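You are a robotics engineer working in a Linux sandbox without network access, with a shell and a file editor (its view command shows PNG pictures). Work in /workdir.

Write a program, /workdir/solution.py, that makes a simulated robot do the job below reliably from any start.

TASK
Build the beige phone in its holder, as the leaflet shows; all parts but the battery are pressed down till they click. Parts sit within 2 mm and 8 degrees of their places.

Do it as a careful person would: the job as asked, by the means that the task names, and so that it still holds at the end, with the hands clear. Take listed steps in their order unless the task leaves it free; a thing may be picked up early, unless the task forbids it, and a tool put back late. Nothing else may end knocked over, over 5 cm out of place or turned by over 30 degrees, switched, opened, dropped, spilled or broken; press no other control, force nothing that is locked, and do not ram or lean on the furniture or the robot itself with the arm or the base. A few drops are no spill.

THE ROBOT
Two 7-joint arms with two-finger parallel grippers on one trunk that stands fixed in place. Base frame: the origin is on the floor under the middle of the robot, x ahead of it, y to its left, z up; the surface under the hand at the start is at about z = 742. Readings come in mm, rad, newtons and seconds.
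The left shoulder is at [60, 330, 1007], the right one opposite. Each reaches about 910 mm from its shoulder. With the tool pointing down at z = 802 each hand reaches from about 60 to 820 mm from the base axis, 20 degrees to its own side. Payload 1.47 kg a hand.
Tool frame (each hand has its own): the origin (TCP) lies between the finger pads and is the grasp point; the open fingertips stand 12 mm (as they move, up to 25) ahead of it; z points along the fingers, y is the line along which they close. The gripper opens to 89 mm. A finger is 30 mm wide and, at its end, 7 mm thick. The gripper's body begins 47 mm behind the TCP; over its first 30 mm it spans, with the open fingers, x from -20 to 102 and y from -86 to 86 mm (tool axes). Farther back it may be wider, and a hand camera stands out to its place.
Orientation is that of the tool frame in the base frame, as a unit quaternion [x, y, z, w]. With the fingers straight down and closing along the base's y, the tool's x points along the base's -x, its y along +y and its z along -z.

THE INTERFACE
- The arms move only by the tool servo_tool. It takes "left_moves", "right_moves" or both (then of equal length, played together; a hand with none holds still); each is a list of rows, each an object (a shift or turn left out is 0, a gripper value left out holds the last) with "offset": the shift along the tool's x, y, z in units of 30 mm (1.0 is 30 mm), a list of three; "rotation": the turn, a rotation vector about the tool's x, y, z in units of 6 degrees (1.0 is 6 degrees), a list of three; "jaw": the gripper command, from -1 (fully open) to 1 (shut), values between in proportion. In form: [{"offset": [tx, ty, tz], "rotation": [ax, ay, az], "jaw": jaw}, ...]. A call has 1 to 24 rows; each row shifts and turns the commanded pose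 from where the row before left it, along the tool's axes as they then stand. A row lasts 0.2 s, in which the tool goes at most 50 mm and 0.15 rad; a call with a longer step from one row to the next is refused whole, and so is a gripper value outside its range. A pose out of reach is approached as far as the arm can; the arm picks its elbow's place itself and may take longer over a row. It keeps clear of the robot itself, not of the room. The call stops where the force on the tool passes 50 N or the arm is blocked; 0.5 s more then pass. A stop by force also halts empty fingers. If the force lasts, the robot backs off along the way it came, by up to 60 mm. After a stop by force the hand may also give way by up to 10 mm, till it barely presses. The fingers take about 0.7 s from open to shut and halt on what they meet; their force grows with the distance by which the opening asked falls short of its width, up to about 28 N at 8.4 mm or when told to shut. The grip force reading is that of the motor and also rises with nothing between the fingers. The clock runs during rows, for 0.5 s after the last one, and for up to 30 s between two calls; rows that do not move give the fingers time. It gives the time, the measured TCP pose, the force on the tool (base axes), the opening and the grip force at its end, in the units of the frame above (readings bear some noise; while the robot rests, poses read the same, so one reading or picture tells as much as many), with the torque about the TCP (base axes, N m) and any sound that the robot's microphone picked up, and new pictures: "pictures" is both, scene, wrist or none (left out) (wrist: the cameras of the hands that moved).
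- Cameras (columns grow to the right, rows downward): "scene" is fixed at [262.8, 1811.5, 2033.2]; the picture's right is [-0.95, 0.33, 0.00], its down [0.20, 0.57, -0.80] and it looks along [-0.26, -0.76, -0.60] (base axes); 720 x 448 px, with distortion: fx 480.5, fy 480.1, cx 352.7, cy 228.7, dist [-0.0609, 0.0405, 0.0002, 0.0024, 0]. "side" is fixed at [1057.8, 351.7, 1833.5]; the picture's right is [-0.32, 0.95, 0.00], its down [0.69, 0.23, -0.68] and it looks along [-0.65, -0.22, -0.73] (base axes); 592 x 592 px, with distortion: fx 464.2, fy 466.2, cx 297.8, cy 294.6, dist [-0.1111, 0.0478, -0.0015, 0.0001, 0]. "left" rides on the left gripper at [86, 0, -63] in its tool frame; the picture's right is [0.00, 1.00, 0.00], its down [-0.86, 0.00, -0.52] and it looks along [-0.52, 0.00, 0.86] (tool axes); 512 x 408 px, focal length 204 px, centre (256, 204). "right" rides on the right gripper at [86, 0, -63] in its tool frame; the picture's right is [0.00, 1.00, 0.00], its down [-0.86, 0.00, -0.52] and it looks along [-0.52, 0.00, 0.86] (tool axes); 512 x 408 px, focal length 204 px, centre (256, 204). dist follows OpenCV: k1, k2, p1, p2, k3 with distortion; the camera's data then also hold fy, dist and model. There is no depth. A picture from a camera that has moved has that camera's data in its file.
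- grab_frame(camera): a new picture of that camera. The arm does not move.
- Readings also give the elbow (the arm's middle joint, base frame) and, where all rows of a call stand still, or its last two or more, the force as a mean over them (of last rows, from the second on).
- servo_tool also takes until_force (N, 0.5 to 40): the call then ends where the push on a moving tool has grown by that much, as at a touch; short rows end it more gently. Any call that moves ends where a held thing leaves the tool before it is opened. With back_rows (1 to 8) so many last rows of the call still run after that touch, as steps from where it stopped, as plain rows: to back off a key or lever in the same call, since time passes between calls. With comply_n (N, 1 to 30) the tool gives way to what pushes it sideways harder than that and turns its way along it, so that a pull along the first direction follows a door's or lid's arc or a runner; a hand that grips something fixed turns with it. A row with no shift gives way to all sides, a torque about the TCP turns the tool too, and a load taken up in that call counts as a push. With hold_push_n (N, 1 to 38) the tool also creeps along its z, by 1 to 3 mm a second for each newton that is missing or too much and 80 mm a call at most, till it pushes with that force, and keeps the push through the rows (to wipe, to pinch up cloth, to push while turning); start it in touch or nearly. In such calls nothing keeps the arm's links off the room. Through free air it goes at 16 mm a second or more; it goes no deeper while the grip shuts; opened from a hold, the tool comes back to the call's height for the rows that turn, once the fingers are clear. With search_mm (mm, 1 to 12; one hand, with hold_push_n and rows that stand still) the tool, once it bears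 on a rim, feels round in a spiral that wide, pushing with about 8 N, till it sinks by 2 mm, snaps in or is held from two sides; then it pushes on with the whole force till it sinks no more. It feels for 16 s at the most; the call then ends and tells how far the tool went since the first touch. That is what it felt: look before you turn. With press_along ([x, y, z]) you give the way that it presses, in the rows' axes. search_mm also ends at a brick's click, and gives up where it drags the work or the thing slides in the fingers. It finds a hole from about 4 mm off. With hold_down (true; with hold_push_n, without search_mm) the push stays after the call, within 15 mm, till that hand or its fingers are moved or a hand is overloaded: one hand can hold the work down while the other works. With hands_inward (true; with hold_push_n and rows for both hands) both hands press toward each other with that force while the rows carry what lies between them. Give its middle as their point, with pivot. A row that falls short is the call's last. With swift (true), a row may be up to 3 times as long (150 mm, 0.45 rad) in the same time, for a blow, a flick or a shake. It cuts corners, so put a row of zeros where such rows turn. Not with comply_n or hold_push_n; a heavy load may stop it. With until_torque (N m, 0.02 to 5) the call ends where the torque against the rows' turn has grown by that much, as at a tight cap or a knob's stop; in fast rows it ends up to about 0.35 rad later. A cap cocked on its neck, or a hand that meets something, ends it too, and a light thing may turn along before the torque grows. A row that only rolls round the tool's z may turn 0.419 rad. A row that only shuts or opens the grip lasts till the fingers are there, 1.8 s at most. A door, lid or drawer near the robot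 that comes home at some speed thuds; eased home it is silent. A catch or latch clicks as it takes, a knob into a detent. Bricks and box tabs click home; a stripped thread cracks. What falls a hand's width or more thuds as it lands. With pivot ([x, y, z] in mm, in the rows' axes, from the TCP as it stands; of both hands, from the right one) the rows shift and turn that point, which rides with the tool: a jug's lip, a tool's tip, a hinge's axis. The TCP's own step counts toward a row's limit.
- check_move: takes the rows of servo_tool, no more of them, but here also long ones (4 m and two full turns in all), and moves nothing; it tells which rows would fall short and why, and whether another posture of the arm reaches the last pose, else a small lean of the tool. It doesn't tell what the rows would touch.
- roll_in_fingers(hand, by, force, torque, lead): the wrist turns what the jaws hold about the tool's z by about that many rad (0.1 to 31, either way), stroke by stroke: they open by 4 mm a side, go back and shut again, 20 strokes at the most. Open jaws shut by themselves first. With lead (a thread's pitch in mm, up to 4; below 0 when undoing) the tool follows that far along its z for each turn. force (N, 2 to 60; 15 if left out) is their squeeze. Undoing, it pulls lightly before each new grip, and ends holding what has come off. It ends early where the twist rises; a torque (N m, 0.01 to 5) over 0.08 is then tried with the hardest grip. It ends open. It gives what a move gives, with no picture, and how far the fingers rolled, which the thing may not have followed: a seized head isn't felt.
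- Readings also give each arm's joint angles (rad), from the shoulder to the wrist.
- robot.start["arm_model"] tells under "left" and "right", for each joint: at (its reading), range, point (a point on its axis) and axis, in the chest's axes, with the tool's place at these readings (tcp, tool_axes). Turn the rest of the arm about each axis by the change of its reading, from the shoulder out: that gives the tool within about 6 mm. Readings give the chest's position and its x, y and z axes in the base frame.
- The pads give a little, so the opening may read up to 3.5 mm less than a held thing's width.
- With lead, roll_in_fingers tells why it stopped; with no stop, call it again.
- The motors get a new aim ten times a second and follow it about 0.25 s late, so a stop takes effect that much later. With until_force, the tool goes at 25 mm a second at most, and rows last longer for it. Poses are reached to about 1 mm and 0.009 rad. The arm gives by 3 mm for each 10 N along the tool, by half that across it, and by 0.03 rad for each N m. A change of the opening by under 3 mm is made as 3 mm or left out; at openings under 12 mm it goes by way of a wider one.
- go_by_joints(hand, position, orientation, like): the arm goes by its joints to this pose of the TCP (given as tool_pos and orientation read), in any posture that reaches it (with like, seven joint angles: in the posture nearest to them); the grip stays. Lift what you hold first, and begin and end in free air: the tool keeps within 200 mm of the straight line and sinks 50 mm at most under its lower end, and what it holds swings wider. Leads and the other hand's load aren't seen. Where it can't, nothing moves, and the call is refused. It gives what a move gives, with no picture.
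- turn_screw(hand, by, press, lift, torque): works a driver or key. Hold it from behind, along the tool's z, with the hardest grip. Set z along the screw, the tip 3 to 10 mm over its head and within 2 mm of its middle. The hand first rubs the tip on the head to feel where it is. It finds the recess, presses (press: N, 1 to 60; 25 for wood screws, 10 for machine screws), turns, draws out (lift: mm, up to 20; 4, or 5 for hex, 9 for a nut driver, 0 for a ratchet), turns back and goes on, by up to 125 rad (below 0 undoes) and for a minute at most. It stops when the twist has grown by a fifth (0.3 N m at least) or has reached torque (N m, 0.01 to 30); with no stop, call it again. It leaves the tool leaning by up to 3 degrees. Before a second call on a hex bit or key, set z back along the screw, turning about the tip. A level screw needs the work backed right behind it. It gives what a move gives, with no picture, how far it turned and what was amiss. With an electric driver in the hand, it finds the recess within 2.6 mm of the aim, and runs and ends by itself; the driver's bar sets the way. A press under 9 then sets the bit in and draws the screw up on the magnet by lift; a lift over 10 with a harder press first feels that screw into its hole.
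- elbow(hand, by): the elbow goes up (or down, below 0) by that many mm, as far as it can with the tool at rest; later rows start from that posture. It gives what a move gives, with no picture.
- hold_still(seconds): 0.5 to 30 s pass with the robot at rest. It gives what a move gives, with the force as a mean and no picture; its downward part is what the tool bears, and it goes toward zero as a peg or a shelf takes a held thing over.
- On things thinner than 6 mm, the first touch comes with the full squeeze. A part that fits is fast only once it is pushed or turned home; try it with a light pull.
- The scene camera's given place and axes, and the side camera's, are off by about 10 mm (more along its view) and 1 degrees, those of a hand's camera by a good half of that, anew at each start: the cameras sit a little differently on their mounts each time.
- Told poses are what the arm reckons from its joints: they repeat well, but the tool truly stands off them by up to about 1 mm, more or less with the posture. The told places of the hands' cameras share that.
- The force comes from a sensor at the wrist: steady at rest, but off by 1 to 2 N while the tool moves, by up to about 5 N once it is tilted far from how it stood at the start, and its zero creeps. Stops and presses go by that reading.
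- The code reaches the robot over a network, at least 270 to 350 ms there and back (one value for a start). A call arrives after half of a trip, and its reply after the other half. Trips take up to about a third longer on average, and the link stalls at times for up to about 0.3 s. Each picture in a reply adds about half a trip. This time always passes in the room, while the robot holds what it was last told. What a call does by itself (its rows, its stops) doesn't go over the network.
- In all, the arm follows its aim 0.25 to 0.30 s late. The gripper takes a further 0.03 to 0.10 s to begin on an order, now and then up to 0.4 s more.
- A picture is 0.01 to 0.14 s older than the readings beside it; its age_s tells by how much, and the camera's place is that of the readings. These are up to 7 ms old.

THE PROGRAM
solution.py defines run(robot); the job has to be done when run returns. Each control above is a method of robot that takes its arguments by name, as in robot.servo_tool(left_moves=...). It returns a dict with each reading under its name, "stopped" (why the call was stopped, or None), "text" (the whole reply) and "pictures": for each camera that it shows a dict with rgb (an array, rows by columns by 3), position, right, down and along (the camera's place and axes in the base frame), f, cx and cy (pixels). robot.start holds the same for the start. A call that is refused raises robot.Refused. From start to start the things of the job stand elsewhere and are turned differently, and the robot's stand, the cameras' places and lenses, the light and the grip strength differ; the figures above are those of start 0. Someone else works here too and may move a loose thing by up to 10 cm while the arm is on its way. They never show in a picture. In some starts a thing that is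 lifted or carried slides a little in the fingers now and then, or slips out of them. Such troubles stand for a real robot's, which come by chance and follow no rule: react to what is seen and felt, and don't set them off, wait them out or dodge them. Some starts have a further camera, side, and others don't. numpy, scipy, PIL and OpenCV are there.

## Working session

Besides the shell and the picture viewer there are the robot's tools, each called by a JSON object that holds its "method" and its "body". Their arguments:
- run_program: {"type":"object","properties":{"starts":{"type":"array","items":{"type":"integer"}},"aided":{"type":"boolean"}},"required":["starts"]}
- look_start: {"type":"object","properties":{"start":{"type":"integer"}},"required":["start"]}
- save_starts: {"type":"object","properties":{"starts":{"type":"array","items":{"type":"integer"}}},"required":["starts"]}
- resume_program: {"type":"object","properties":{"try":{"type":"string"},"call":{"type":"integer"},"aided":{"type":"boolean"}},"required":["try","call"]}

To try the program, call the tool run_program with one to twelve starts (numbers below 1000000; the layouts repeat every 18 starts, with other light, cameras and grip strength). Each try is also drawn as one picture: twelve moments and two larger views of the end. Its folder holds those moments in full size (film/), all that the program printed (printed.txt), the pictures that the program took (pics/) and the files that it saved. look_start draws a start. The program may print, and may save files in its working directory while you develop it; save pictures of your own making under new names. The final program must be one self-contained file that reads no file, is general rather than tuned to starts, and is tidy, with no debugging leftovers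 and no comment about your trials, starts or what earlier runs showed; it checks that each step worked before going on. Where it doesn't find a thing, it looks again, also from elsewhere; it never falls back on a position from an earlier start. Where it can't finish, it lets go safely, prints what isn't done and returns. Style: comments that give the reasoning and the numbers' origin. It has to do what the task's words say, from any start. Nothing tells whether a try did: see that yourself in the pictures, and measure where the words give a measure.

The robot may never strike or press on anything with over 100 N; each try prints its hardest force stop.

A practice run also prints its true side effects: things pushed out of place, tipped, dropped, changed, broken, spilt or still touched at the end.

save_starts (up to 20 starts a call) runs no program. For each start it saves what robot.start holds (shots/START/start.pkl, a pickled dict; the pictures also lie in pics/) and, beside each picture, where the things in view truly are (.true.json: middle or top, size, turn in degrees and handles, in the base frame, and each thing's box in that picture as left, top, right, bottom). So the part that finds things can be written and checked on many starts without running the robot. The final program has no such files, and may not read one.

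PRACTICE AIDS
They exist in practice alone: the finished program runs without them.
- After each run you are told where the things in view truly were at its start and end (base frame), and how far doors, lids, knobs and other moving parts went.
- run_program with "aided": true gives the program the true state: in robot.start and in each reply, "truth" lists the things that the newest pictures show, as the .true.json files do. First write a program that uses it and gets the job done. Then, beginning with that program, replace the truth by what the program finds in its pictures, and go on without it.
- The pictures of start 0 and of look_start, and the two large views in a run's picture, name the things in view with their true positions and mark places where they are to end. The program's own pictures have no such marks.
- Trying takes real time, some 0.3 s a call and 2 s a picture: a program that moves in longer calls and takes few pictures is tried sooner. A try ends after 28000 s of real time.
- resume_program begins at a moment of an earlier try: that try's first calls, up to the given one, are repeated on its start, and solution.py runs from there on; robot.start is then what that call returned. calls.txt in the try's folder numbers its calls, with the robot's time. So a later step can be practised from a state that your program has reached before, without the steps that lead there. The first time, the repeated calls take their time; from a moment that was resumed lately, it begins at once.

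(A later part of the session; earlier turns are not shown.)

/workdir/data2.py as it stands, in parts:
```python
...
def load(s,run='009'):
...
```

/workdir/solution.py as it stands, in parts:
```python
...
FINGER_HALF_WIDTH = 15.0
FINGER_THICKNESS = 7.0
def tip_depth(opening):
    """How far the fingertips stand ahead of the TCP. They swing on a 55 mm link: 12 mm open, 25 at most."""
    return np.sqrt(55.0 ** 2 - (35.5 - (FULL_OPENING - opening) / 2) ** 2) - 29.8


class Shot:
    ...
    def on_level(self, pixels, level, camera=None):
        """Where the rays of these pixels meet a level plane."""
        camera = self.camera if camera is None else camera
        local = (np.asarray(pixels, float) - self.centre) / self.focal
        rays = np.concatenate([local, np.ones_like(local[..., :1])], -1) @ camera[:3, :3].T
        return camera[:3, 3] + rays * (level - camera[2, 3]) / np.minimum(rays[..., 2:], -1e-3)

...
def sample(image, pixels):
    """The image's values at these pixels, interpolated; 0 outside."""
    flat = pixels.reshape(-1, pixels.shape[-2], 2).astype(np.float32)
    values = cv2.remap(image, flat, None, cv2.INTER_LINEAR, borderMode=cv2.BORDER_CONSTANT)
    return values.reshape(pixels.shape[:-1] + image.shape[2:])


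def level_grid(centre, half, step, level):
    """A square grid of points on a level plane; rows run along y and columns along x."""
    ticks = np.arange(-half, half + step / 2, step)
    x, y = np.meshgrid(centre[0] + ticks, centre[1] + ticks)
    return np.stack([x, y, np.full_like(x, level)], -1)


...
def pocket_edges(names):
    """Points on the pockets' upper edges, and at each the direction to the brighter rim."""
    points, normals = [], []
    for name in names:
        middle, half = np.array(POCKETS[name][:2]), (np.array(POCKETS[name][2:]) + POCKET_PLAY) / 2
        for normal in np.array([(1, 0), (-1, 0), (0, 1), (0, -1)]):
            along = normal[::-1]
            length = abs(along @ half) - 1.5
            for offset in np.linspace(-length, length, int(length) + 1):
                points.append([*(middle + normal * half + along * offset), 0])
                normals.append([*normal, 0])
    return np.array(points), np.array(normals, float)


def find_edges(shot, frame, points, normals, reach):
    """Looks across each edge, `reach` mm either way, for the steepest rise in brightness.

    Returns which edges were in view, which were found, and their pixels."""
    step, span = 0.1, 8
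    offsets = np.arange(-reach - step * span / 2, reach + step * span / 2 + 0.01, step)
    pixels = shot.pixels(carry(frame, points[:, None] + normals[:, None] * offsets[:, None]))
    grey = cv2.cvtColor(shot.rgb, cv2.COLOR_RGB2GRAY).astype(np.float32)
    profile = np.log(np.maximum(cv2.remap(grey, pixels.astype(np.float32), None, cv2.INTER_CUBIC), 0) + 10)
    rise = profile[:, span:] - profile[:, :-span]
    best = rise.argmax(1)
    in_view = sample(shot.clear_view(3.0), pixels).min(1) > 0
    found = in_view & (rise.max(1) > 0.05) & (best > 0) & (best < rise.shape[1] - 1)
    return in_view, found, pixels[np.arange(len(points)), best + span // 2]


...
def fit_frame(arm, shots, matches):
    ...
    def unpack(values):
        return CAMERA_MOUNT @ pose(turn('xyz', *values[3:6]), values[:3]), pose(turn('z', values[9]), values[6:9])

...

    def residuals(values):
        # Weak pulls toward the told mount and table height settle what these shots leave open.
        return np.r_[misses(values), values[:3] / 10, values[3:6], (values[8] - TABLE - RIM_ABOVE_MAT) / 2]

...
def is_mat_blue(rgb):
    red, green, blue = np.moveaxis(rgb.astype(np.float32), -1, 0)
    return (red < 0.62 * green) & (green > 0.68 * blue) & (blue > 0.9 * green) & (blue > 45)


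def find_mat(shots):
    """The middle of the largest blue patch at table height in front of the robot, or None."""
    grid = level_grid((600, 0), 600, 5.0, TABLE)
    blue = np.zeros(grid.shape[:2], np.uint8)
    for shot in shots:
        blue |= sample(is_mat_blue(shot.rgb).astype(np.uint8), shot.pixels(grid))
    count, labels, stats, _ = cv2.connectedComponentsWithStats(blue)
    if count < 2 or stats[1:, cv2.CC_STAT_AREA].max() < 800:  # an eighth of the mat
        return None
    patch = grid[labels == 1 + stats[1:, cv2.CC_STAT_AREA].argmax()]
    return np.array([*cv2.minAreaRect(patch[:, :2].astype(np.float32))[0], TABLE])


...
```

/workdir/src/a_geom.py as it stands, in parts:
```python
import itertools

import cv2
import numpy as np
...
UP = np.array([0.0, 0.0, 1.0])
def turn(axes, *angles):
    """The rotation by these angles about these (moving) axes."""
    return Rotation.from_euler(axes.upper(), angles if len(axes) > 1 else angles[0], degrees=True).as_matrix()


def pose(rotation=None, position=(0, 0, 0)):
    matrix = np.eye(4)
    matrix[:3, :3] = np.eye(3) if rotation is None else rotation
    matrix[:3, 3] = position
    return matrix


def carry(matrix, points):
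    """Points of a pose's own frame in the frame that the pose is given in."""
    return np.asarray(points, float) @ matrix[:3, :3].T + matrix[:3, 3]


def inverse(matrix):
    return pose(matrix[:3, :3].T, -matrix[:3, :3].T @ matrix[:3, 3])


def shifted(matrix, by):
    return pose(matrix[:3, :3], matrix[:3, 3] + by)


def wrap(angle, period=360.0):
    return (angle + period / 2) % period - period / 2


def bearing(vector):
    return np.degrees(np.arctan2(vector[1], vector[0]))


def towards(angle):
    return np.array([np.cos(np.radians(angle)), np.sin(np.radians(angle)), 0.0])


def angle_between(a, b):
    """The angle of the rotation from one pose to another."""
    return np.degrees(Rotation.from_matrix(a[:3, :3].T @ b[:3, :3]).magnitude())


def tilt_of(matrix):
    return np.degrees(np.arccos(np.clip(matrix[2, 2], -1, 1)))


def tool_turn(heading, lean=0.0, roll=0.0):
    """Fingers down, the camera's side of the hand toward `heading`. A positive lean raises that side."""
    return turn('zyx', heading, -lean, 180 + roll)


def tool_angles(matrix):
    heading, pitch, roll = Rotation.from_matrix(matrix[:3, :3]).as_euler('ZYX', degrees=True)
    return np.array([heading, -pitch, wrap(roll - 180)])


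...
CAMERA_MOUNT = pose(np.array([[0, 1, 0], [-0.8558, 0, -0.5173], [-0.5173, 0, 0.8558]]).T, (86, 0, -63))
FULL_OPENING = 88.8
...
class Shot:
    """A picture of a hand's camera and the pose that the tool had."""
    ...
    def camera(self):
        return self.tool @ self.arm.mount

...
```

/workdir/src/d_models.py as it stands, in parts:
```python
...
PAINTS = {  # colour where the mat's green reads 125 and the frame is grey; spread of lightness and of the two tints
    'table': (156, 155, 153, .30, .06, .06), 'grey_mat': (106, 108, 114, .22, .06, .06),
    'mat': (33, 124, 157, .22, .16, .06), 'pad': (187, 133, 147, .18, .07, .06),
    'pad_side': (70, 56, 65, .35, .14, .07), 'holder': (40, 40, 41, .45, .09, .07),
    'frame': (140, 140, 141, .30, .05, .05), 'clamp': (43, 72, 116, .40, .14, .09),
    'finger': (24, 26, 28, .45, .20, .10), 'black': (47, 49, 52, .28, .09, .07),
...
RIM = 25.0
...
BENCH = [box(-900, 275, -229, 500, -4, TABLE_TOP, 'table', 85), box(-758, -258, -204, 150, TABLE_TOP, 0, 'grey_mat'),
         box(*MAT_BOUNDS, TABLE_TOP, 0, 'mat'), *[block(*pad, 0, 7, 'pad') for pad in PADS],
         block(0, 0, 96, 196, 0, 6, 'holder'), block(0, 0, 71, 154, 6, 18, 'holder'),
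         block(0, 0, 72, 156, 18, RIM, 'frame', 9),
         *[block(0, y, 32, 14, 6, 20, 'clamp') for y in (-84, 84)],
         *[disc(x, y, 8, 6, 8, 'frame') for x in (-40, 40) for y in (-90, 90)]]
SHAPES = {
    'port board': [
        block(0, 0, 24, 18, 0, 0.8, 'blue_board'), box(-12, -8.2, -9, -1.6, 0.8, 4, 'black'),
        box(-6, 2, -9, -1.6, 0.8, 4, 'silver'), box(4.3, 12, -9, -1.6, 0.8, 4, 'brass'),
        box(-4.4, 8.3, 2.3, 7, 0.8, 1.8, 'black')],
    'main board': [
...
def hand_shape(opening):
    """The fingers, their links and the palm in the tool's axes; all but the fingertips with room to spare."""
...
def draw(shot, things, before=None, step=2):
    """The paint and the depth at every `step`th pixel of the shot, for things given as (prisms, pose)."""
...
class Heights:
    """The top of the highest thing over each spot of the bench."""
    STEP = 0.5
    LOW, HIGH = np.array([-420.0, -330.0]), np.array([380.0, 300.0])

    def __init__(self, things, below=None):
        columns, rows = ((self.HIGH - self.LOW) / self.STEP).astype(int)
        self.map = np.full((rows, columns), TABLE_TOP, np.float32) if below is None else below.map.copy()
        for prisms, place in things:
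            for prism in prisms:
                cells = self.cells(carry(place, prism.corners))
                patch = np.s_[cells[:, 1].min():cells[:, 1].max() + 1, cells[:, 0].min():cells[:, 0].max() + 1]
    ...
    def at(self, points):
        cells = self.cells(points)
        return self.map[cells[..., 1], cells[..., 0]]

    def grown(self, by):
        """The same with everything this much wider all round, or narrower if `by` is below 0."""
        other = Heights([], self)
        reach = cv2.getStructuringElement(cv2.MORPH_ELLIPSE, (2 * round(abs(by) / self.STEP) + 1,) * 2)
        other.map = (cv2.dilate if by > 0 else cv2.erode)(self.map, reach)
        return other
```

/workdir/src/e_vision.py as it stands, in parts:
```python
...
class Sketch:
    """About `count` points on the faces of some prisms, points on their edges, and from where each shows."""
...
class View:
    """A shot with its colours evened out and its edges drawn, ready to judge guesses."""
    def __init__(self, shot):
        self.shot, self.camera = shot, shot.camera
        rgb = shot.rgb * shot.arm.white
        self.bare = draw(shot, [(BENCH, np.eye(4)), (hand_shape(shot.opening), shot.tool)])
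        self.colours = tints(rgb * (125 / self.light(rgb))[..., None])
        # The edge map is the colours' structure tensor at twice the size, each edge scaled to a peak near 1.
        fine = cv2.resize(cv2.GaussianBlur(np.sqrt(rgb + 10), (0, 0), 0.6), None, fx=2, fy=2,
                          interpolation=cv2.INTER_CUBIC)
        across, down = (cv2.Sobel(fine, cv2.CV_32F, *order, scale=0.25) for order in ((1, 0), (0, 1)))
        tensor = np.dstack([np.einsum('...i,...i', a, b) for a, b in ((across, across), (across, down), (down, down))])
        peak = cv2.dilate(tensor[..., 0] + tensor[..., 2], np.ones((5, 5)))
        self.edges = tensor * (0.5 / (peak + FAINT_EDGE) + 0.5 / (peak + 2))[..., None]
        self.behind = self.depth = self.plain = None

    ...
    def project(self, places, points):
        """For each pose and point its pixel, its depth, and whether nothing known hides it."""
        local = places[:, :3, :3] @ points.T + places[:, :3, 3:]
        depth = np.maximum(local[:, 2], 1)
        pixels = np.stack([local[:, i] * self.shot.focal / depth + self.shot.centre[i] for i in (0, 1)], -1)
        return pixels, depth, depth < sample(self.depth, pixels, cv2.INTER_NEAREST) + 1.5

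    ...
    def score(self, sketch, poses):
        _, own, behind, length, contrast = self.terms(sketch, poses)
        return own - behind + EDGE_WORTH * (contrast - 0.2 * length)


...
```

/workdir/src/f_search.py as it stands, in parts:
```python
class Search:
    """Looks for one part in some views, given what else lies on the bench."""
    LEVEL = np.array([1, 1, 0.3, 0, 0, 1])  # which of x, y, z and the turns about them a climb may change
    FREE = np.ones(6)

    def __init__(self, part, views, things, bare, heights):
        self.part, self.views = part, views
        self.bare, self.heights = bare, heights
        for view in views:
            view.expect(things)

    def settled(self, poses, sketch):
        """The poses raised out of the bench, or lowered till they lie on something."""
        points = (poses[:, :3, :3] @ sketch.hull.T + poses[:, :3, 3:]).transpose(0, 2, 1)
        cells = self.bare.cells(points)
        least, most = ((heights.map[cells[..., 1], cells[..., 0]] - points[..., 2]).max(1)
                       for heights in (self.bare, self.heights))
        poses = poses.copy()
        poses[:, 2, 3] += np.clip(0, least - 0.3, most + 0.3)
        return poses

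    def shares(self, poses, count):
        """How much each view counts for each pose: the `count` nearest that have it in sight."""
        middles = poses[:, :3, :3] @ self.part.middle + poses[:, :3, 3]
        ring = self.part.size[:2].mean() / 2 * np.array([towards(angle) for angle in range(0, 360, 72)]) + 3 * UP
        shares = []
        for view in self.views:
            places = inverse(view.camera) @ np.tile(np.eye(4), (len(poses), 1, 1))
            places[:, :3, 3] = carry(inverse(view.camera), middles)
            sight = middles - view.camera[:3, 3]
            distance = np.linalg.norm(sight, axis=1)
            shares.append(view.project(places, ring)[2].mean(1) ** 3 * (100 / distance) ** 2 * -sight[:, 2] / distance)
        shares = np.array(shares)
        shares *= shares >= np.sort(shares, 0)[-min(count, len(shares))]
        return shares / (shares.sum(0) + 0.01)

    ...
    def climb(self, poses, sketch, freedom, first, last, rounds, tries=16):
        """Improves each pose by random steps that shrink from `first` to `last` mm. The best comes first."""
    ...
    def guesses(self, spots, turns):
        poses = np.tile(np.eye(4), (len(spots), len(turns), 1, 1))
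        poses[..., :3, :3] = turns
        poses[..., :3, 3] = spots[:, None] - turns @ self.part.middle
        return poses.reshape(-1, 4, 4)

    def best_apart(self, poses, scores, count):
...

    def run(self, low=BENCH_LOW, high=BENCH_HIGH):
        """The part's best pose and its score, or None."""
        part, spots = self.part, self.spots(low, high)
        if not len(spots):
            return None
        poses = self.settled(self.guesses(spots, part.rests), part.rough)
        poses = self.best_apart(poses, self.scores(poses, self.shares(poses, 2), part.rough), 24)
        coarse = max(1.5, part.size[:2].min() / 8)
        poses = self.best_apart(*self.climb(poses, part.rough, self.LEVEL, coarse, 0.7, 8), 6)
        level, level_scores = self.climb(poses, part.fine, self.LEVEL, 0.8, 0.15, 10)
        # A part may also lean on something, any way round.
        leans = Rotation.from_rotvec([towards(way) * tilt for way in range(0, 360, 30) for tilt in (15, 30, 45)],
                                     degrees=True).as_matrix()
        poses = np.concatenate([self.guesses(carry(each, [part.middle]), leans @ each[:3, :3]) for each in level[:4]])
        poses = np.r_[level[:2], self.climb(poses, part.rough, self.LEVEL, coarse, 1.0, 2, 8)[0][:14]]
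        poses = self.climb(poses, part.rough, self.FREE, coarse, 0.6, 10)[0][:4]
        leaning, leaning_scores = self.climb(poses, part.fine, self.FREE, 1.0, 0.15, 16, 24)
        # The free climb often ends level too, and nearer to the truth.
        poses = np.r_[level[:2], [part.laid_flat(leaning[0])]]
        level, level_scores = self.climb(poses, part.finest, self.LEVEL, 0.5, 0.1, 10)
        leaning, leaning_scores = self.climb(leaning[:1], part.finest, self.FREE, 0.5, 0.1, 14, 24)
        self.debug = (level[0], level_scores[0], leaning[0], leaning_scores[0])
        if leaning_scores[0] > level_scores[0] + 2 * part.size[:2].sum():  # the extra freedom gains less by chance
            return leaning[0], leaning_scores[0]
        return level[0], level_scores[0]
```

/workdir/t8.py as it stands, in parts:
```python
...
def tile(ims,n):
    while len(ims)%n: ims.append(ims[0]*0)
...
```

```bash
cd /workdir && mv src/b_arm.txt old/b_arm_old.txt && mv src/c_frame.txt old/c_frame_old.txt && python3 - <<'E'
import re
p='src/a_geom.py'; s=open(p).read()
s=s.replace('''def shifted(matrix, by):
    return pose(matrix[:3, :3], matrix[:3, 3] + by)
''','''def poses_of(rotations, positions):
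    """A stack of poses; the rotations and the positions are broadcast against each other."""
    shape = np.broadcast_shapes(np.shape(rotations)[:-2], np.shape(positions)[:-1])
    stack = np.tile(np.eye(4), (*shape, 1, 1))
    stack[..., :3, :3], stack[..., :3, 3] = rotations, positions
    return stack.reshape(-1, 4, 4)


def carry_all(poses, points):
    """`carry` for a stack of poses: the result runs over poses, points and coordinates."""
    return (poses[:, :3, :3] @ np.transpose(points) + poses[:, :3, 3:]).transpose(0, 2, 1)


def shifted(matrix, by):
    matrix = matrix.copy()
    matrix[..., :3, 3] += by
    return matrix
''')
s=s.replace('''    return Rotation.from_euler(axes.upper(), angles if len(axes) > 1 else angles[0], degrees=True).as_matrix()
''','''    angles = np.stack(np.broadcast_arrays(*angles), -1)
    rotations = Rotation.from_euler(axes.upper(), angles.reshape(-1, len(axes)), degrees=True)
    return rotations.as_matrix().reshape(*angles.shape[:-1], 3, 3)
''')
s=s.replace('''    return np.degrees(np.arctan2(vector[1], vector[0]))
''','''    return np.degrees(np.arctan2(vector[..., 1], vector[..., 0]))
''')
s=s.replace('''    return np.array([np.cos(np.radians(angle)), np.sin(np.radians(angle)), 0.0])
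''','''    return np.stack([np.cos(np.radians(angle)), np.sin(np.radians(angle)), 0.0 * angle], -1)


def distance(a, b):
    return np.linalg.norm(a[..., :3, 3] - b[..., :3, 3], axis=-1)


def combinations(*ranges):
    """Every combination of these values, as one flat array for each range."""
    return [grid.ravel() for grid in np.meshgrid(*ranges, indexing='ij')]
''')
s=s.replace('''np.clip(matrix[2, 2], -1, 1)''','''np.clip(matrix[..., 2, 2], -1, 1)''')
s=s.replace('''    heading, pitch, roll = Rotation.from_matrix(matrix[:3, :3]).as_euler('ZYX', degrees=True)
    return np.array([heading, -pitch, wrap(roll - 180)])
''','''    """The heading, lean and roll that `tool_turn` takes."""
    lean, roll = np.arcsin(matrix[..., 2, 0]), np.arctan2(-matrix[..., 2, 1], -matrix[..., 2, 2])
    return np.array([bearing(matrix[..., :3, 0]), np.degrees(lean), np.degrees(roll)])
''')
s=s.replace('import itertools\n\n','')
open(p,'w').write(s)
E
cat > src/b_arm.py <<'E'
# ---------------------------------------------------------------------------------------------
# One arm
# ---------------------------------------------------------------------------------------------
TABLE_HEIGHT = 742.0             # the task's figure; calibration refines it
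WRIST_BEHIND_TCP = 247.0         # from the arm model: the sixth joint lies this far behind the TCP,
WRIST_OFFSET = 76.0              # and this far off the tool's axis
UPPER_ARM, FOREARM = 297.0, 351.0
STRETCH = 636.0                  # 12 mm short of the straight arm, where the elbow would lock
MOST_TWIST = 145.0               # the seventh joint goes to 175; the elbow's place may add the rest
ROWS_PER_CALL = 24
ROW_SHIFT, ROW_TURN = 30.0, 6.0  # the rows' units
TURN_STEP = 7.5                  # a row may turn by 8.6 degrees
FAST, STEADY, SLOW = 40.0, 20.0, 5.0  # mm a row: empty, with a part, and close to things
TOUCH = 4.0                      # N; the force reads up to 2 N off while the tool moves


class Trouble(Exception):
    """A step did not go as it should."""


class Arm:
    """Moves one hand and keeps its latest readings."""

    def __init__(self, robot, side):
        self.robot, self.side = robot, side
        model = robot.start['arm_model'][side]
        chest = pose(np.array(robot.start['chest axes']).T, robot.start['chest position'])
        self.shoulder_in_base = carry(chest, model['point'][0])
        self.wrist_sense = -np.sign(np.dot(model['axis'][6], model['tool_axes'][2]))
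        self.first_joints = list(robot.start[side + '_joint angles'])
        # Calibration finds these three for each arm, so that each arm's errors cancel in its own work.
        self.origin = pose(position=TABLE_HEIGHT * UP)  # the phone's axes in the base frame
        self.mount = CAMERA_MOUNT                       # the camera's pose in the tool
        self.white = np.ones(3, np.float32)             # the factors that take out the camera's colour cast
        self.clicks = 0
        self.load = None  # while it holds a part: the part, and its pose in the tool
        self.note(robot.start)

    @property
    def tool(self):
        return inverse(self.origin) @ self.tool_in_base

    @property
    def shoulder(self):
        return carry(inverse(self.origin), self.shoulder_in_base)

    def note(self, reply):
        side = self.side
        self.tool_in_base = pose(Rotation.from_quat(reply[side + '_orientation']).as_matrix(),
                                 reply[side + '_tool_pos'])
        self.opening = reply[side + '_gripper_width']
        self.joints = np.degrees(reply[side + '_joint angles'])
        self.clicks += 'snap' in str(reply.get('heard'))
        log_reply(self, reply)  #D
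        return reply

    def servo(self, rows, **options):
        return self.note(self.robot.servo_tool(**{self.side + '_moves': rows}, **options))

    def look(self):
        """A picture at rest; pictures lag the readings, so the arm stands still first."""
        picture = self.servo([{}], pictures='wrist')['pictures'][self.side]
        shot = Shot(self, picture, self.opening)
        self.tool_in_base = shot.tool_in_base
        log_shot(shot, picture)  #D
        return shot

    def feel(self, shift=(0, 0, 0)):
        """Shifts the tool a little and returns the mean force on it once it stands."""
        row = {'offset': (np.dot(shift, self.tool[:3, :3]) / ROW_SHIFT).tolist()}
        reply = self.servo([row, {}, {}, {}])
        return np.dot(reply.get(self.side + '_mean force', reply[self.side + '_force']), self.origin[:3, :3])

    def open_to(self, opening):
        self.servo([{'jaw': jaw_for(opening)}])

    def flanges(self, tools):
        """The sixth joint's foot on the tool's axis, from the shoulder."""
        return tools[..., :3, 3] - WRIST_BEHIND_TCP * tools[..., :3, 2] - self.shoulder

    def spare_reach(self, tools):
        """By how much the arm could stretch further at these poses."""
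        flange, axis = self.flanges(tools), tools[..., :3, 2]
        along = (flange * axis).sum(-1)
        return STRETCH - np.hypot(np.linalg.norm(flange - along[..., None] * axis, axis=-1) - WRIST_OFFSET, along)

    def twist(self, tools):
        """Roughly the seventh joint's angle: 0 with the camera's side away from the shoulder."""
        return wrap(bearing(tools[..., :3, 0]) - bearing(self.flanges(tools)))

    def strain(self, tools):
        """How awkward these poses are: 0 for easy ones, infinite for those that it cannot take."""
        flange, spare, twist = self.flanges(tools), self.spare_reach(tools), np.abs(self.twist(tools))
        span = np.maximum(STRETCH - spare, 100)
        # With the elbow up, the forearm's axis dips by this angle; it is set 13 degrees to the forearm's line.
        dip = (np.arccos(np.minimum((span ** 2 + FOREARM ** 2 - UPPER_ARM ** 2) / (2 * span * FOREARM), 1))
               - np.arctan2(flange[..., 2], span) + np.radians(13))
        # The wrist flips over where the tool leans out as far as the forearm does.
        outward, axis = towards(bearing(flange)), tools[..., :3, 2]
        bend = -(axis * outward).sum(-1) * np.sin(dip) - axis[..., 2] * np.cos(dip)
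        cost = ((np.maximum(twist - 100, 0) / 30) ** 2 + (np.maximum(0.25 - bend, 0) / 0.15) ** 2
                + (np.maximum(260 - span, 0) / 40) ** 2 + np.maximum(15 - spare, 0) / 30)
        return np.where((spare >= 0) & (twist <= MOST_TWIST), cost, np.inf)

    def rows_through(self, goals, step):
        rows, here = [], self.tool
        for goal in goals:
            move = inverse(here) @ goal
            spin = Rotation.from_matrix(move[:3, :3]).as_rotvec(degrees=True)
            count = max(1, int(np.ceil(max(distance(here, goal) / step, np.linalg.norm(spin) / TURN_STEP))))
            for i in range(count):
                shift = Rotation.from_rotvec(-spin * i / count, degrees=True).apply(move[:3, 3]) / count
                rows.append({'offset': (shift / ROW_SHIFT).tolist(), 'rotation': (spin / count / ROW_TURN).tolist()})
            here = goal
        return rows

    def follow(self, goals, step, opening=None, **options):
        """Goes through these poses along straight lines. Returns whether something stopped it."""
        rows = self.rows_through(goals, step)
        if opening is not None:
            rows[0]['jaw'] = jaw_for(opening)
        return any(self.servo(rows[first:first + ROWS_PER_CALL], **options)['stopped']
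                   for first in range(0, len(rows), ROWS_PER_CALL))

    def is_at(self, goal, within):
        return distance(self.tool, goal) < within and angle_between(self.tool, goal) < within

    def settle(self, goal):
        """Takes out what is left after a move; poses are reached to about 1 mm."""
        for _ in range(2):
            if not self.is_at(goal, 0.7):
                self.follow([goal], SLOW)

    def lower(self, goal):
        """Goes to the goal unless it touches something first. Returns how far above the goal it ended."""
        self.follow([goal], SLOW / 2, until_force=TOUCH)
        return self.tool[2, 3] - goal[2, 3]

    def rise(self, height):
        self.follow([shifted(self.tool, height * UP)], SLOW)

    def sweep_to(self, goal):
        """Poses along the straight line to the goal that turn the way round that the wrist can."""
        here = self.tool
        start = tool_angles(here)
        change = wrap(tool_angles(goal) - start)
        wrist = self.wrist_sense * self.joints[6]
        twist = wrist + wrap(self.twist(here) - wrist)
        change[0] = self.twist(goal) - twist + wrap(bearing(self.flanges(goal)) - bearing(self.flanges(here)))
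        count = int(np.ceil(max(distance(here, goal) / (FAST - 1), np.abs(change).sum() / (TURN_STEP - 0.1), 1)))
        shares = np.linspace(0, 1, count + 1)[:, None]
        return poses_of(tool_turn(*(start + shares * change).T), here[:3, 3] + shares * (goal - here)[:3, 3])

    def unwind(self, goal):
        """Goes by the joints to this pose in the posture that is most like the first. Returns whether it could."""
        goal = self.origin @ goal
        try:
            self.note(self.robot.go_by_joints(hand=self.side, position=goal[:3, 3].tolist(),
                                              orientation=Rotation.from_matrix(goal[:3, :3]).as_quat().tolist(),
                                              like=self.first_joints[:6] + [0.0]))
        except self.robot.Refused as refusal:
            log('refused', refusal)  #D
            return False
        return True


def jaw_for(opening):
    return float(np.clip(1 - 2 * opening / FULL_OPENING, -1, 1))


E
python3 - <<'E'
p='/workdir/src/d_models.py'; s=open(p).read()
s=s.replace('''        return other''','''        return other

    def gaps(self, poses, points):
        """For each pose, how far the lowest of its points stands above what lies under it."""
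        world = carry_all(poses.astype(np.float32), np.asarray(points, np.float32))
        return (world[..., 2] - self.at(world)).min(1)


BARE_BENCH = Heights([(BENCH, np.eye(4))])

''').replace("LOW, HIGH = np.array([-420.0, -330.0]), np.array([380.0, 300.0])","LOW, HIGH = np.array([-420, -330], np.float32), np.array([380, 300], np.float32)")
open(p,'w').write(s)
p='/workdir/src/e_vision.py'; s=open(p).read()
s=s.replace('''        self.bare = draw(shot, [(BENCH, np.eye(4)), (hand_shape(shot.opening), shot.tool)])
''','''        paint, depth = draw(shot, [(BENCH, np.eye(4)), (hand_shape(shot.opening), shot.tool)])
        self.bare = paint, depth + 1.2  # the frame is drawn without its pockets, and what sits in them has to show
''').replace("cv2.INTER_NEAREST) + 1.5","cv2.INTER_NEAREST) + 1.0")
open(p,'w').write(s+'\n\n')
E
cat > src/e_zparts.py <<'E'
# ---------------------------------------------------------------------------------------------
# The parts, in the leaflet's order
# ---------------------------------------------------------------------------------------------
POCKET_FLOOR = RIM - 1.5
CLICK_TRAVEL = 1.5  # a part lies this far above its seat till it is pressed home

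# Two opposite faces to grip: the direction across them, their middle, how far apart and how long they are,
# and the heights of their lower and upper edges.
Faces = namedtuple('Faces', 'angle x y width length foot top')


def sides(width, length, top):
    return [Faces(0, 0, 0, width, min(length, 24), 0, top), Faces(90, 0, 0, length, min(width, 24), 0, top)]


def all_round(y, diameter, foot, top):
    return [Faces(angle, 0, y, diameter, 3, foot, top) for angle in range(0, 180, 30)]


class Part:
    """`period` is the least turn that leaves it the same, and `press` the spot on its top to press on."""

    def __init__(self, name, place, period, grips, press):
        self.name, self.period, self.grips, self.prisms = name, period, grips, SHAPES[name]
        self.seat, self.press = pose(position=place), press
        self.rest = shifted(self.seat, UP * (CLICK_TRAVEL if press else 0))
        self.pose, self.fitted = None, False
        self.size = np.ptp(np.concatenate([prism.corners for prism in self.prisms]), axis=0)
        self.small = self.size[:2].max() < 20
        self.middle = np.array([0, 0, 0.6 * self.size[2]])
        self.rough, self.fine, self.finest = (Sketch(self.prisms, count) for count in (50, 200, 700))
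        tops = self.fine.shown[-1] & (self.fine.normals[:, 2] > 0)
        share = np.bincount(self.fine.paints[tops], self.fine.areas[tops], len(PAINTS)) / self.fine.areas[tops].sum()
        self.paints = np.flatnonzero(share > 0.08)
        # The ways that it may lie. Only small parts are thick enough to stay on a side or on their top.
        step = 30 if self.small else 15 if self.size[:2].max() < 60 else 9
        faces = [turn('x', 180), turn('x', 90)] + [turn('y', 90)] * (period > 90)
        faces += [turn('x', -90), turn('y', -90)] * (period > 180)
        self.lies = np.concatenate([turn('z', np.arange(0, period, step))]
                                   + [turn('z', np.arange(0, 360, 30)) @ face for face in faces if self.small])

    def upper_side(self, place):
        """The part's own axis that points up the most."""
        return np.eye(3)[np.abs(place[2, :3]).argmax()] * np.sign(place[2, :3])

    def laid_flat(self, place):
        """The pose turned about the part's middle onto the face that it most nearly lies on."""
        rotation = place[:3, :3] @ Rotation.align_vectors([place[2, :3]], [self.upper_side(place)])[0].as_matrix()
        return pose(rotation, carry(place, self.middle) - rotation @ self.middle)

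    def spin(self, place):
        """How far it is turned from the way that it goes in."""
        return wrap(bearing(place[..., :3, 0]), self.period)

    def apart(self, a, b):
        """Roughly how far the part's rim moves from one pose to the other."""
        relative = a[:3, :3].T @ b[:3, :3]
        angle = np.radians(np.hypot(self.spin(relative), tilt_of(relative)))
        return np.linalg.norm(carry(a, self.middle) - carry(b, self.middle)) + angle * self.size[:2].max() / 2


def leaflet():
    """The places are measured on the frame. The boards are gripped on their chips, the flex cable on its pad."""
    return [
        Part('port board', (1.5, -63, POCKET_FLOOR), 360, [Faces(0, 0, -5.3, 24, 7.4, 0, 4)], (0, -3, 4)),
        Part('main board', (9, 46, POCKET_FLOOR), 360, [Faces(0, 0, 5.7, 44, 19.6, 0, 4)], (0, 1, 4)),
        Part('front camera', (-5.5, 69.5, POCKET_FLOOR), 90, sides(8, 8, 4.5), (0, 0, 5.5)),
        Part('earpiece', (14.5, 69.5, POCKET_FLOOR), 180, sides(16, 8, 5), (0, 0, 5)),
        Part('wide camera', (-24, 44.5, POCKET_FLOOR), 90, sides(11, 11, 5), (0, 0, 6)),
        Part('main camera', (-24, 65, POCKET_FLOOR), 90, sides(14, 14, 6), (0, 0, 7)),
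        Part('speaker box', (23.2, -61.5, POCKET_FLOOR), 360, sides(14, 17, 5), (0, 0, 5)),
        Part('headphone socket', (-17, -65, POCKET_FLOOR), 360, sides(7, 14, 5), (0, 0, 5)),
        Part('vibration motor', (-27.5, -59.5, POCKET_FLOOR), 1, all_round(0, 9, 0, 4), (0, 0, 4.5)),
        Part('battery', (-0.5, -11, POCKET_FLOOR), 360, sides(58, 76, 6), None),
        Part('flex cable', (3.5, -11, 26), 180, [Faces(0, 0, 0, 14, 24, 3.5, 6)], (0, 0, 6)),
        Part('lower cover', (1.2, -63.3, RIM), 360, [Faces(0, 0, 0, 52, 20, 5, 6)], (0, 0, 6)),
        Part('upper cover', (10.5, 52.5, RIM), 360, [Faces(0, 0, 0, 48, 24, 0, 6), Faces(90, 0, 0, 45, 24, 5, 6)],
             (0, 0, 6)),
        Part('back shell', (0, 0, RIM), 360, [Faces(0, 0, 0, 72, 24, 0, 8.5), *all_round(-6, 38, 13, 19)], (0, 0, 19)),
        Part('camera window', (-24, 55, RIM + 8.5), 180, sides(19, 38, 2.6), (0, 0, 2.6))]


E
sed -i '1s/^/from collections import namedtuple\n\n/' src/a_geom.py
python3 - <<'E'
p='/workdir/src/f_search.py'; s=open(p).read()
s=s.replace('''    def __init__(self, part, views, things, bare, heights):
        self.part, self.views = part, views
        self.bare, self.heights = bare, heights
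''','''    FLOOR = BARE_BENCH.grown(-1)

    def __init__(self, part, views, things):
        self.part, self.views = part, views
        self.heights = Heights(things, BARE_BENCH).grown(1)
''').replace('''    FREE = np.ones(6)

    FLOOR''','''    FREE = np.ones(6)
    FLOOR''').replace('self.bare','self.FLOOR').replace('part.rests','part.lies')
s=s.replace('''        points = (poses[:, :3, :3] @ sketch.hull.T + poses[:, :3, 3:]).transpose(0, 2, 1)
        cells = self.FLOOR.cells(points)
        least, most = ((heights.map[cells[..., 1], cells[..., 0]] - points[..., 2]).max(1)
                       for heights in (self.FLOOR, self.heights))
        poses = poses.copy()
        poses[:, 2, 3] += np.clip(0, least - 0.3, most + 0.3)
        return poses
''','''        least, most = (-heights.gaps(poses, sketch.hull) for heights in (self.FLOOR, self.heights))
        return shifted(poses, np.clip(0, least - 0.3, most + 0.3)[:, None] * UP)
''')
s=s.replace('''        poses = np.tile(np.eye(4), (len(spots), len(turns), 1, 1))
        poses[..., :3, :3] = turns
        poses[..., :3, 3] = spots[:, None] - turns @ self.part.middle
        return poses.reshape(-1, 4, 4)
''','''        return poses_of(turns, spots[:, None] - turns @ self.part.middle)
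''')
s=s.replace('''            places = inverse(view.camera) @ np.tile(np.eye(4), (len(poses), 1, 1))
            places[:, :3, 3] = carry(inverse(view.camera), middles)
            sight = middles - view.camera[:3, 3]
            distance = np.linalg.norm(sight, axis=1)
            shares.append(view.project(places, ring)[2].mean(1) ** 3 * (100 / distance) ** 2 * -sight[:, 2] / distance)
''','''            in_sight = view.project(inverse(view.camera) @ poses_of(np.eye(3), middles), ring)[2].mean(1)
            line = view.camera[:3, 3] - middles
            shares.append(in_sight ** 3 * 1e4 * line[:, 2] / np.linalg.norm(line, axis=1) ** 3)
''')
s=s.replace('''    def run(self, low=BENCH_LOW, high=BENCH_HIGH):
        """The part's best pose and its score, or None."""
        part, spots = self.part, self.spots(low, high)
        if not len(spots):
            return None
''','''    def run(self, low, high, hint=None):
        """The part's best pose between these bounds and its score. `hint` is how it is thought to lie."""
        part, spots = self.part, self.spots(low, high)
        if not len(spots):
            return None, 0.0
''')
s=s.replace('''        level, level_scores = self.climb(poses, part.fine, self.LEVEL, 0.8, 0.15, 10)
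''','''        if hint is not None:
            poses = np.r_[poses, [part.laid_flat(hint)]]
        level, level_scores = self.climb(poses, part.fine, self.LEVEL, 0.8, 0.15, 10)
''')
s=s.replace("        self.debug = (level[0], level_scores[0], leaning[0], leaning_scores[0])\n","        self.debug = (level[0], level_scores[0], leaning[0], leaning_scores[0])  #D\n")
open(p,'w').write(s.rstrip('\n')+'\n\n\n')
E
tail -c 300 src/a_geom.py | cat -A | tail -4
```

```text
    x, y = np.meshgrid(centre[0] + ticks, centre[1] + ticks)$
    return np.stack([x, y, np.full_like(x, level)], -1)$
$
$
```

```bash
cd /workdir && cat > src/f_zframe.py <<'E'
# ---------------------------------------------------------------------------------------------
# Finding the phone's frame, and calibrating a hand's camera on the edges of its pockets
# ---------------------------------------------------------------------------------------------
POCKET_PLAY = 0.6  # a pocket is this much wider than its part
POCKETS = [(9, 46, 44, 31), (1.5, -63, 24, 18), (14.5, 69.5, 16, 8), (-5.5, 69.5, 8, 8), (-24, 65, 14, 14),
           (-24, 44.5, 11, 11), (-17, -65, 7, 14), (-27.5, -59.5, 9, 9), (23.2, -61.5, 14, 17), (-0.5, -11, 58, 76)]


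def clear_of_hand(shot):
    """1 for the pixels that the hand does not hide, else 0."""
    depth = draw(shot, [(hand_shape(shot.opening), shot.tool)])[1]
    return cv2.resize((depth > 1000).astype(np.uint8), shot.rgb.shape[1::-1], interpolation=cv2.INTER_NEAREST)


def find_mat(shots):
    """The middle of the largest blue patch at table height in front of the robot, or None."""
    grid = level_grid((600, 0), 600, 5.0, 0.0)
    blue = np.zeros(grid.shape[:2], np.uint8)
    for shot in shots:
        blue |= sample(is_mat_blue(shot.rgb).astype(np.uint8), shot.pixels(grid))
    count, labels, stats, _ = cv2.connectedComponentsWithStats(blue)
    if count < 2 or stats[1:, cv2.CC_STAT_AREA].max() < 800:  # an eighth of the mat
        return None
    patch = grid[labels == 1 + stats[1:, cv2.CC_STAT_AREA].argmax()]
    return cv2.minAreaRect(patch[:, :2].astype(np.float32))[0]


def match_frame(shot, near, half, turns, scales):
    """Slides a drawing of the frame over the shot, seen from above. Returns the best score, pose and scale."""
    grid = level_grid(near, half + 110, 1.0, RIM)
    # The least of the three colours is high on the grey frame, and low on the black holder and the blue mat.
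    view = sample(shot.rgb.min(2).astype(np.float32) * clear_of_hand(shot), shot.pixels(grid))
    drawing = np.zeros((441, 441), np.float32)  # two pixels a millimetre
    for (x, y, width, length), shade in [((0, 0, 71, 154), 1.0)] + [(pocket, 0.6) for pocket in POCKETS]:
        drawing[round(220 + 2 * y - length):round(221 + 2 * y + length),
                round(220 + 2 * x - width):round(221 + 2 * x + width)] = shade
    drawing = cv2.GaussianBlur(drawing, (0, 0), 1.5)

    def detail(image):
        return image - 0.8 * cv2.GaussianBlur(image, (0, 0), 6)

    grain = np.indices(view.shape).sum(0) % 2  # keeps the correlation defined where nothing is in view
    view, best = detail(view + grain.astype(np.float32)), (-1.0, None, 1.0)
    for angle, scale in zip(*combinations(turns, scales)):
        warp = cv2.getRotationMatrix2D((220, 220), -float(angle), scale / 2)
        warp[:, 2] -= 110
        scores = cv2.matchTemplate(view, detail(cv2.warpAffine(drawing, warp, (221, 221))), cv2.TM_CCOEFF_NORMED)
        row, column = np.unravel_index(scores.argmax(), scores.shape)
        if scores[row, column] > best[0]:
            best = (scores[row, column], pose(turn('z', angle), grid[row + 110, column + 110] * (1, 1, 0)), scale)
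    return best


def pocket_edges():
    """Points on the pockets' upper edges, and at each the direction to the brighter rim."""
    points, normals = [], []
    for pocket in np.array(POCKETS):
        middle, half = pocket[:2], (pocket[2:] + POCKET_PLAY) / 2
        for normal in np.array([(1, 0), (-1, 0), (0, 1), (0, -1)]):
            along = normal[::-1]
            length = abs(along @ half) - 1.5
            for offset in np.linspace(-length, length, int(length) + 1):
                points.append([*(middle + normal * half + along * offset), RIM])
                normals.append([*normal, 0])
    return np.array(points), np.array(normals, float)


def find_edges(shot, points, normals, reach):
    """Looks across each edge, `reach` mm either way, for the steepest rise in brightness.

    Returns which edges were in view, which were found, and their pixels."""
    step, span = 0.1, 8
    offsets = np.arange(-reach - step * span / 2, reach + step * span / 2 + 0.01, step)
    pixels = shot.pixels(points[:, None] + normals[:, None] * offsets[:, None])
    grey = cv2.cvtColor(shot.rgb, cv2.COLOR_RGB2GRAY).astype(np.float32)
    profile = np.log(np.maximum(sample(grey, pixels, cv2.INTER_CUBIC), 0) + 10)
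    rise = profile[:, span:] - profile[:, :-span]
    best = rise.argmax(1)
    in_view = sample(cv2.erode(clear_of_hand(shot), np.ones((9, 9), np.uint8)), pixels).min(1) > 0
    found = in_view & (rise.max(1) > 0.05) & (best > 0) & (best < rise.shape[1] - 1)
    return in_view, found, pixels[np.arange(len(points)), best + span // 2]


def fit_frame(arm, shots, height_doubt, matches=None):
    """Fits the arm's camera mount and origin to the pockets' edges. Returns the share that agree to 0.5 mm.

    `height_doubt` is how many mm the origin's height may be off. `matches` give the first guess."""
    points, normals = pocket_edges()
    first_origin, first_mount = arm.origin, arm.mount

    def apply(values):
        arm.mount = first_mount @ pose(turn('xyz', *values[3:6]), values[:3])
        arm.origin = first_origin @ pose(turn('z', values[9]), values[6:9])

    def misses():
        return np.concatenate([((shot.on_level(pixels[found], RIM) - points[found]) * normals[found]).sum(1)
                               for shot, (_, found, pixels) in zip(shots, edges)])

    def residuals(values):
        apply(values)
        # Weak pulls toward the first guess settle what these shots leave open.
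        return np.r_[misses(), values[:3] / 10, values[3:6]], values[8] / height_doubt

    values = np.zeros(10)
    if matches:
        every = np.ones(len(points), bool)
        edges = [(every, every, shot.pixels(carry(frame, points * (scale, scale, 1))))
                 for shot, (_, frame, scale) in zip(shots, matches)]
    else:
        edges = [find_edges(shot, points, normals, 1.0) for shot in shots]
    for reach in (2.5, 1.5, 1.0, 1.0) if matches else (1.0, 1.0):
        values = least_squares(lambda guess: np.append(*residuals(guess)), values, loss='soft_l1', f_scale=reach / 5).x
        apply(values)
        edges = [find_edges(shot, points, normals, reach) for shot in shots]
    log('cal', arm.side, values, np.median(np.abs(misses())))  #D
    return (np.abs(misses()) < 0.5).sum() / max(sum(in_view.sum() for in_view, _, _ in edges), 100)


def white_balance(shots):
    """The factors for red, green and blue that make the frame grey."""
    colours = np.concatenate([
        shot.rgb[::2, ::2][draw(shot, [(BENCH, np.eye(4)), (hand_shape(shot.opening), shot.tool)])[0]
                           == PAINT_NAMES.index('frame')] for shot in shots]).astype(np.float32)
    return np.median(colours[:, 1:2] / np.maximum(colours, 1), 0)


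E
python3 - <<'E'
p='/workdir/src/f_zframe.py'; s=open(p).read()
s=s.replace('''    `height_doubt` is how many mm the origin's height may be off. `matches` give the first guess."""''','''    The origin keeps its height: it cannot be told from the camera's, and is set by touch. `matches` give a first guess."""''')
s=s.replace("def fit_frame(arm, shots, height_doubt, matches=None):","def fit_frame(arm, shots, matches=None):")
s=s.replace("pose(turn('z', values[9]), values[6:9])","pose(turn('z', values[8]), (*values[6:8], 0))")
s=s.replace("return np.r_[misses(), values[:3] / 10, values[3:6]], values[8] / height_doubt","return np.r_[misses(), values[:3] / 10, values[3:6]]")
s=s.replace("np.zeros(10)","np.zeros(9)").replace("lambda guess: np.append(*residuals(guess))","residuals")
open(p,'w').write(s)
E
cat > src/g_plan.py <<'E'
# ---------------------------------------------------------------------------------------------
# Planning. Each choice is made by trying many poses of the hand against a map of heights.
# Costs have no unit: 1 is a slight drawback, and 5 a serious one.
# ---------------------------------------------------------------------------------------------
LEAST_LEAN, MOST_LEAN = -30, 66  # beyond these the camera or the wrist meets the table
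MOST_DROP = 1.8                  # a part let go this far above its pocket still finds its way in
GRIP_ROOM, RELEASE_ROOM = 8.0, 5.0  # how much wider than the part the fingers open


def grid_points(*ranges):
    return np.stack(combinations(*ranges), 1)


BODY = np.concatenate([  # the palm, the camera, the wrist, and all places that the sixth joint may take
    grid_points([-20, 0, 20], np.linspace(-86, 86, 13), [-47]), grid_points([50, 75, 102], np.linspace(-40, 40, 5), [-47]),
    grid_points([115], np.linspace(-40, 40, 5), [-77]),
    *[towards(np.arange(0, 360, 30)) * (45, 60, 0) - back * UP for back in (77, 110, 150, 200)],
    towards(np.arange(0, 360, 20)) * (WRIST_OFFSET + 50) - WRIST_BEHIND_TCP * UP])


def finger_points(narrow, wide):
    """Points on the fingers, at all openings between these two."""
    half, across = FINGER_HALF_WIDTH, np.linspace(narrow / 2, wide / 2 + FINGER_THICKNESS, 5 + int((wide - narrow) / 16))
    one = np.concatenate([
        grid_points(np.linspace(-half, half, 11), across, [0]), grid_points([-half, half], across[::2], [-3, -7, -12, -20]),
        *[grid_points([-half, 0, half], [wide / 2 + thickness], [-back]) for back, thickness in ((12, 9), (25, 16), (50, 45))]])
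    return np.r_[one, one * (1, -1, 1)] + max(tip_depth(narrow), tip_depth(wide)) * UP


def cheapest(costs, further_costs):
    """The index and the value of the least sum. The further costs are dear, and are worked out only as needed."""
    order = np.argsort(costs)[:np.isfinite(costs).sum()]
    best, least = None, np.inf
    for first in range(0, len(order), 1000):
        batch = order[first:first + 1000]
        if costs[batch[0]] >= least:
            break
        sums = costs[batch] + further_costs(batch)
        if sums.min() < least:
            best, least = batch[sums.argmin()], sums.min()
    return best, least


def barred(wrong):
    return np.where(wrong, np.inf, 0.0)


class Room:
    """Where the hand may go among these things. The leaflet's foot is taken to stand at y = `leaflet`."""

    def __init__(self, things, leaflet):
        heights = Heights(things, BARE_BENCH)
        x, y = (Heights.LOW[i] + Heights.STEP * np.arange(heights.map.shape[1 - i], dtype=np.float32) for i in (0, 1))
        # The leaflet leans back by 30 degrees. The kit on the next mat is up to 90 mm tall.
        heights.map = np.maximum(heights.map, np.maximum(1.75 * (y[:, None] - leaflet), np.where(x < -290, 90, -9), dtype=np.float32))
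        self.tight, self.easy, self.wide = (heights.grown(by) for by in (0.5, 2.0, 8.0))

    def body_cost(self, tools):
        gap = self.wide.gaps(tools, BODY)
        return barred(gap < 3) + np.maximum(12 - gap, 0) / 9

    def way(self, arm, goal, opening):
        """Poses that take the hand, and what it holds, up and across to above the goal."""
        points = np.r_[BODY, finger_points(*sorted((opening, arm.opening)))]
        if arm.load:
            points = np.r_[points, carry(arm.load[1], arm.load[0].fine.points)]
        way = arm.sweep_to(goal)
        for _ in range(3):
            beyond = np.maximum(-arm.spare_reach(way[1:-1]) - 3, 0)
            way[1:-1, :3, 3] -= beyond[:, None] * towards(bearing(arm.flanges(way[1:-1])))
            way[:, 2, 3] = (way[:, 2, 3] + np.maximum(12 - self.wide.gaps(way, points), 0)).max()
        return way

    def view_cost(self, tools):
        """Open fingers stay well above what is known, and above any part that may have come to lie there."""
        fingers = finger_points(FULL_OPENING, FULL_OPENING)
        return barred((self.wide.gaps(tools, np.r_[BODY, fingers]) < 10) | (carry_all(tools, fingers)[..., 2].min(1) < 22))

    def view_like(self, arm, camera, heading, lean):
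        """The pose with the camera as nearly so as the arm can, and its cost."""
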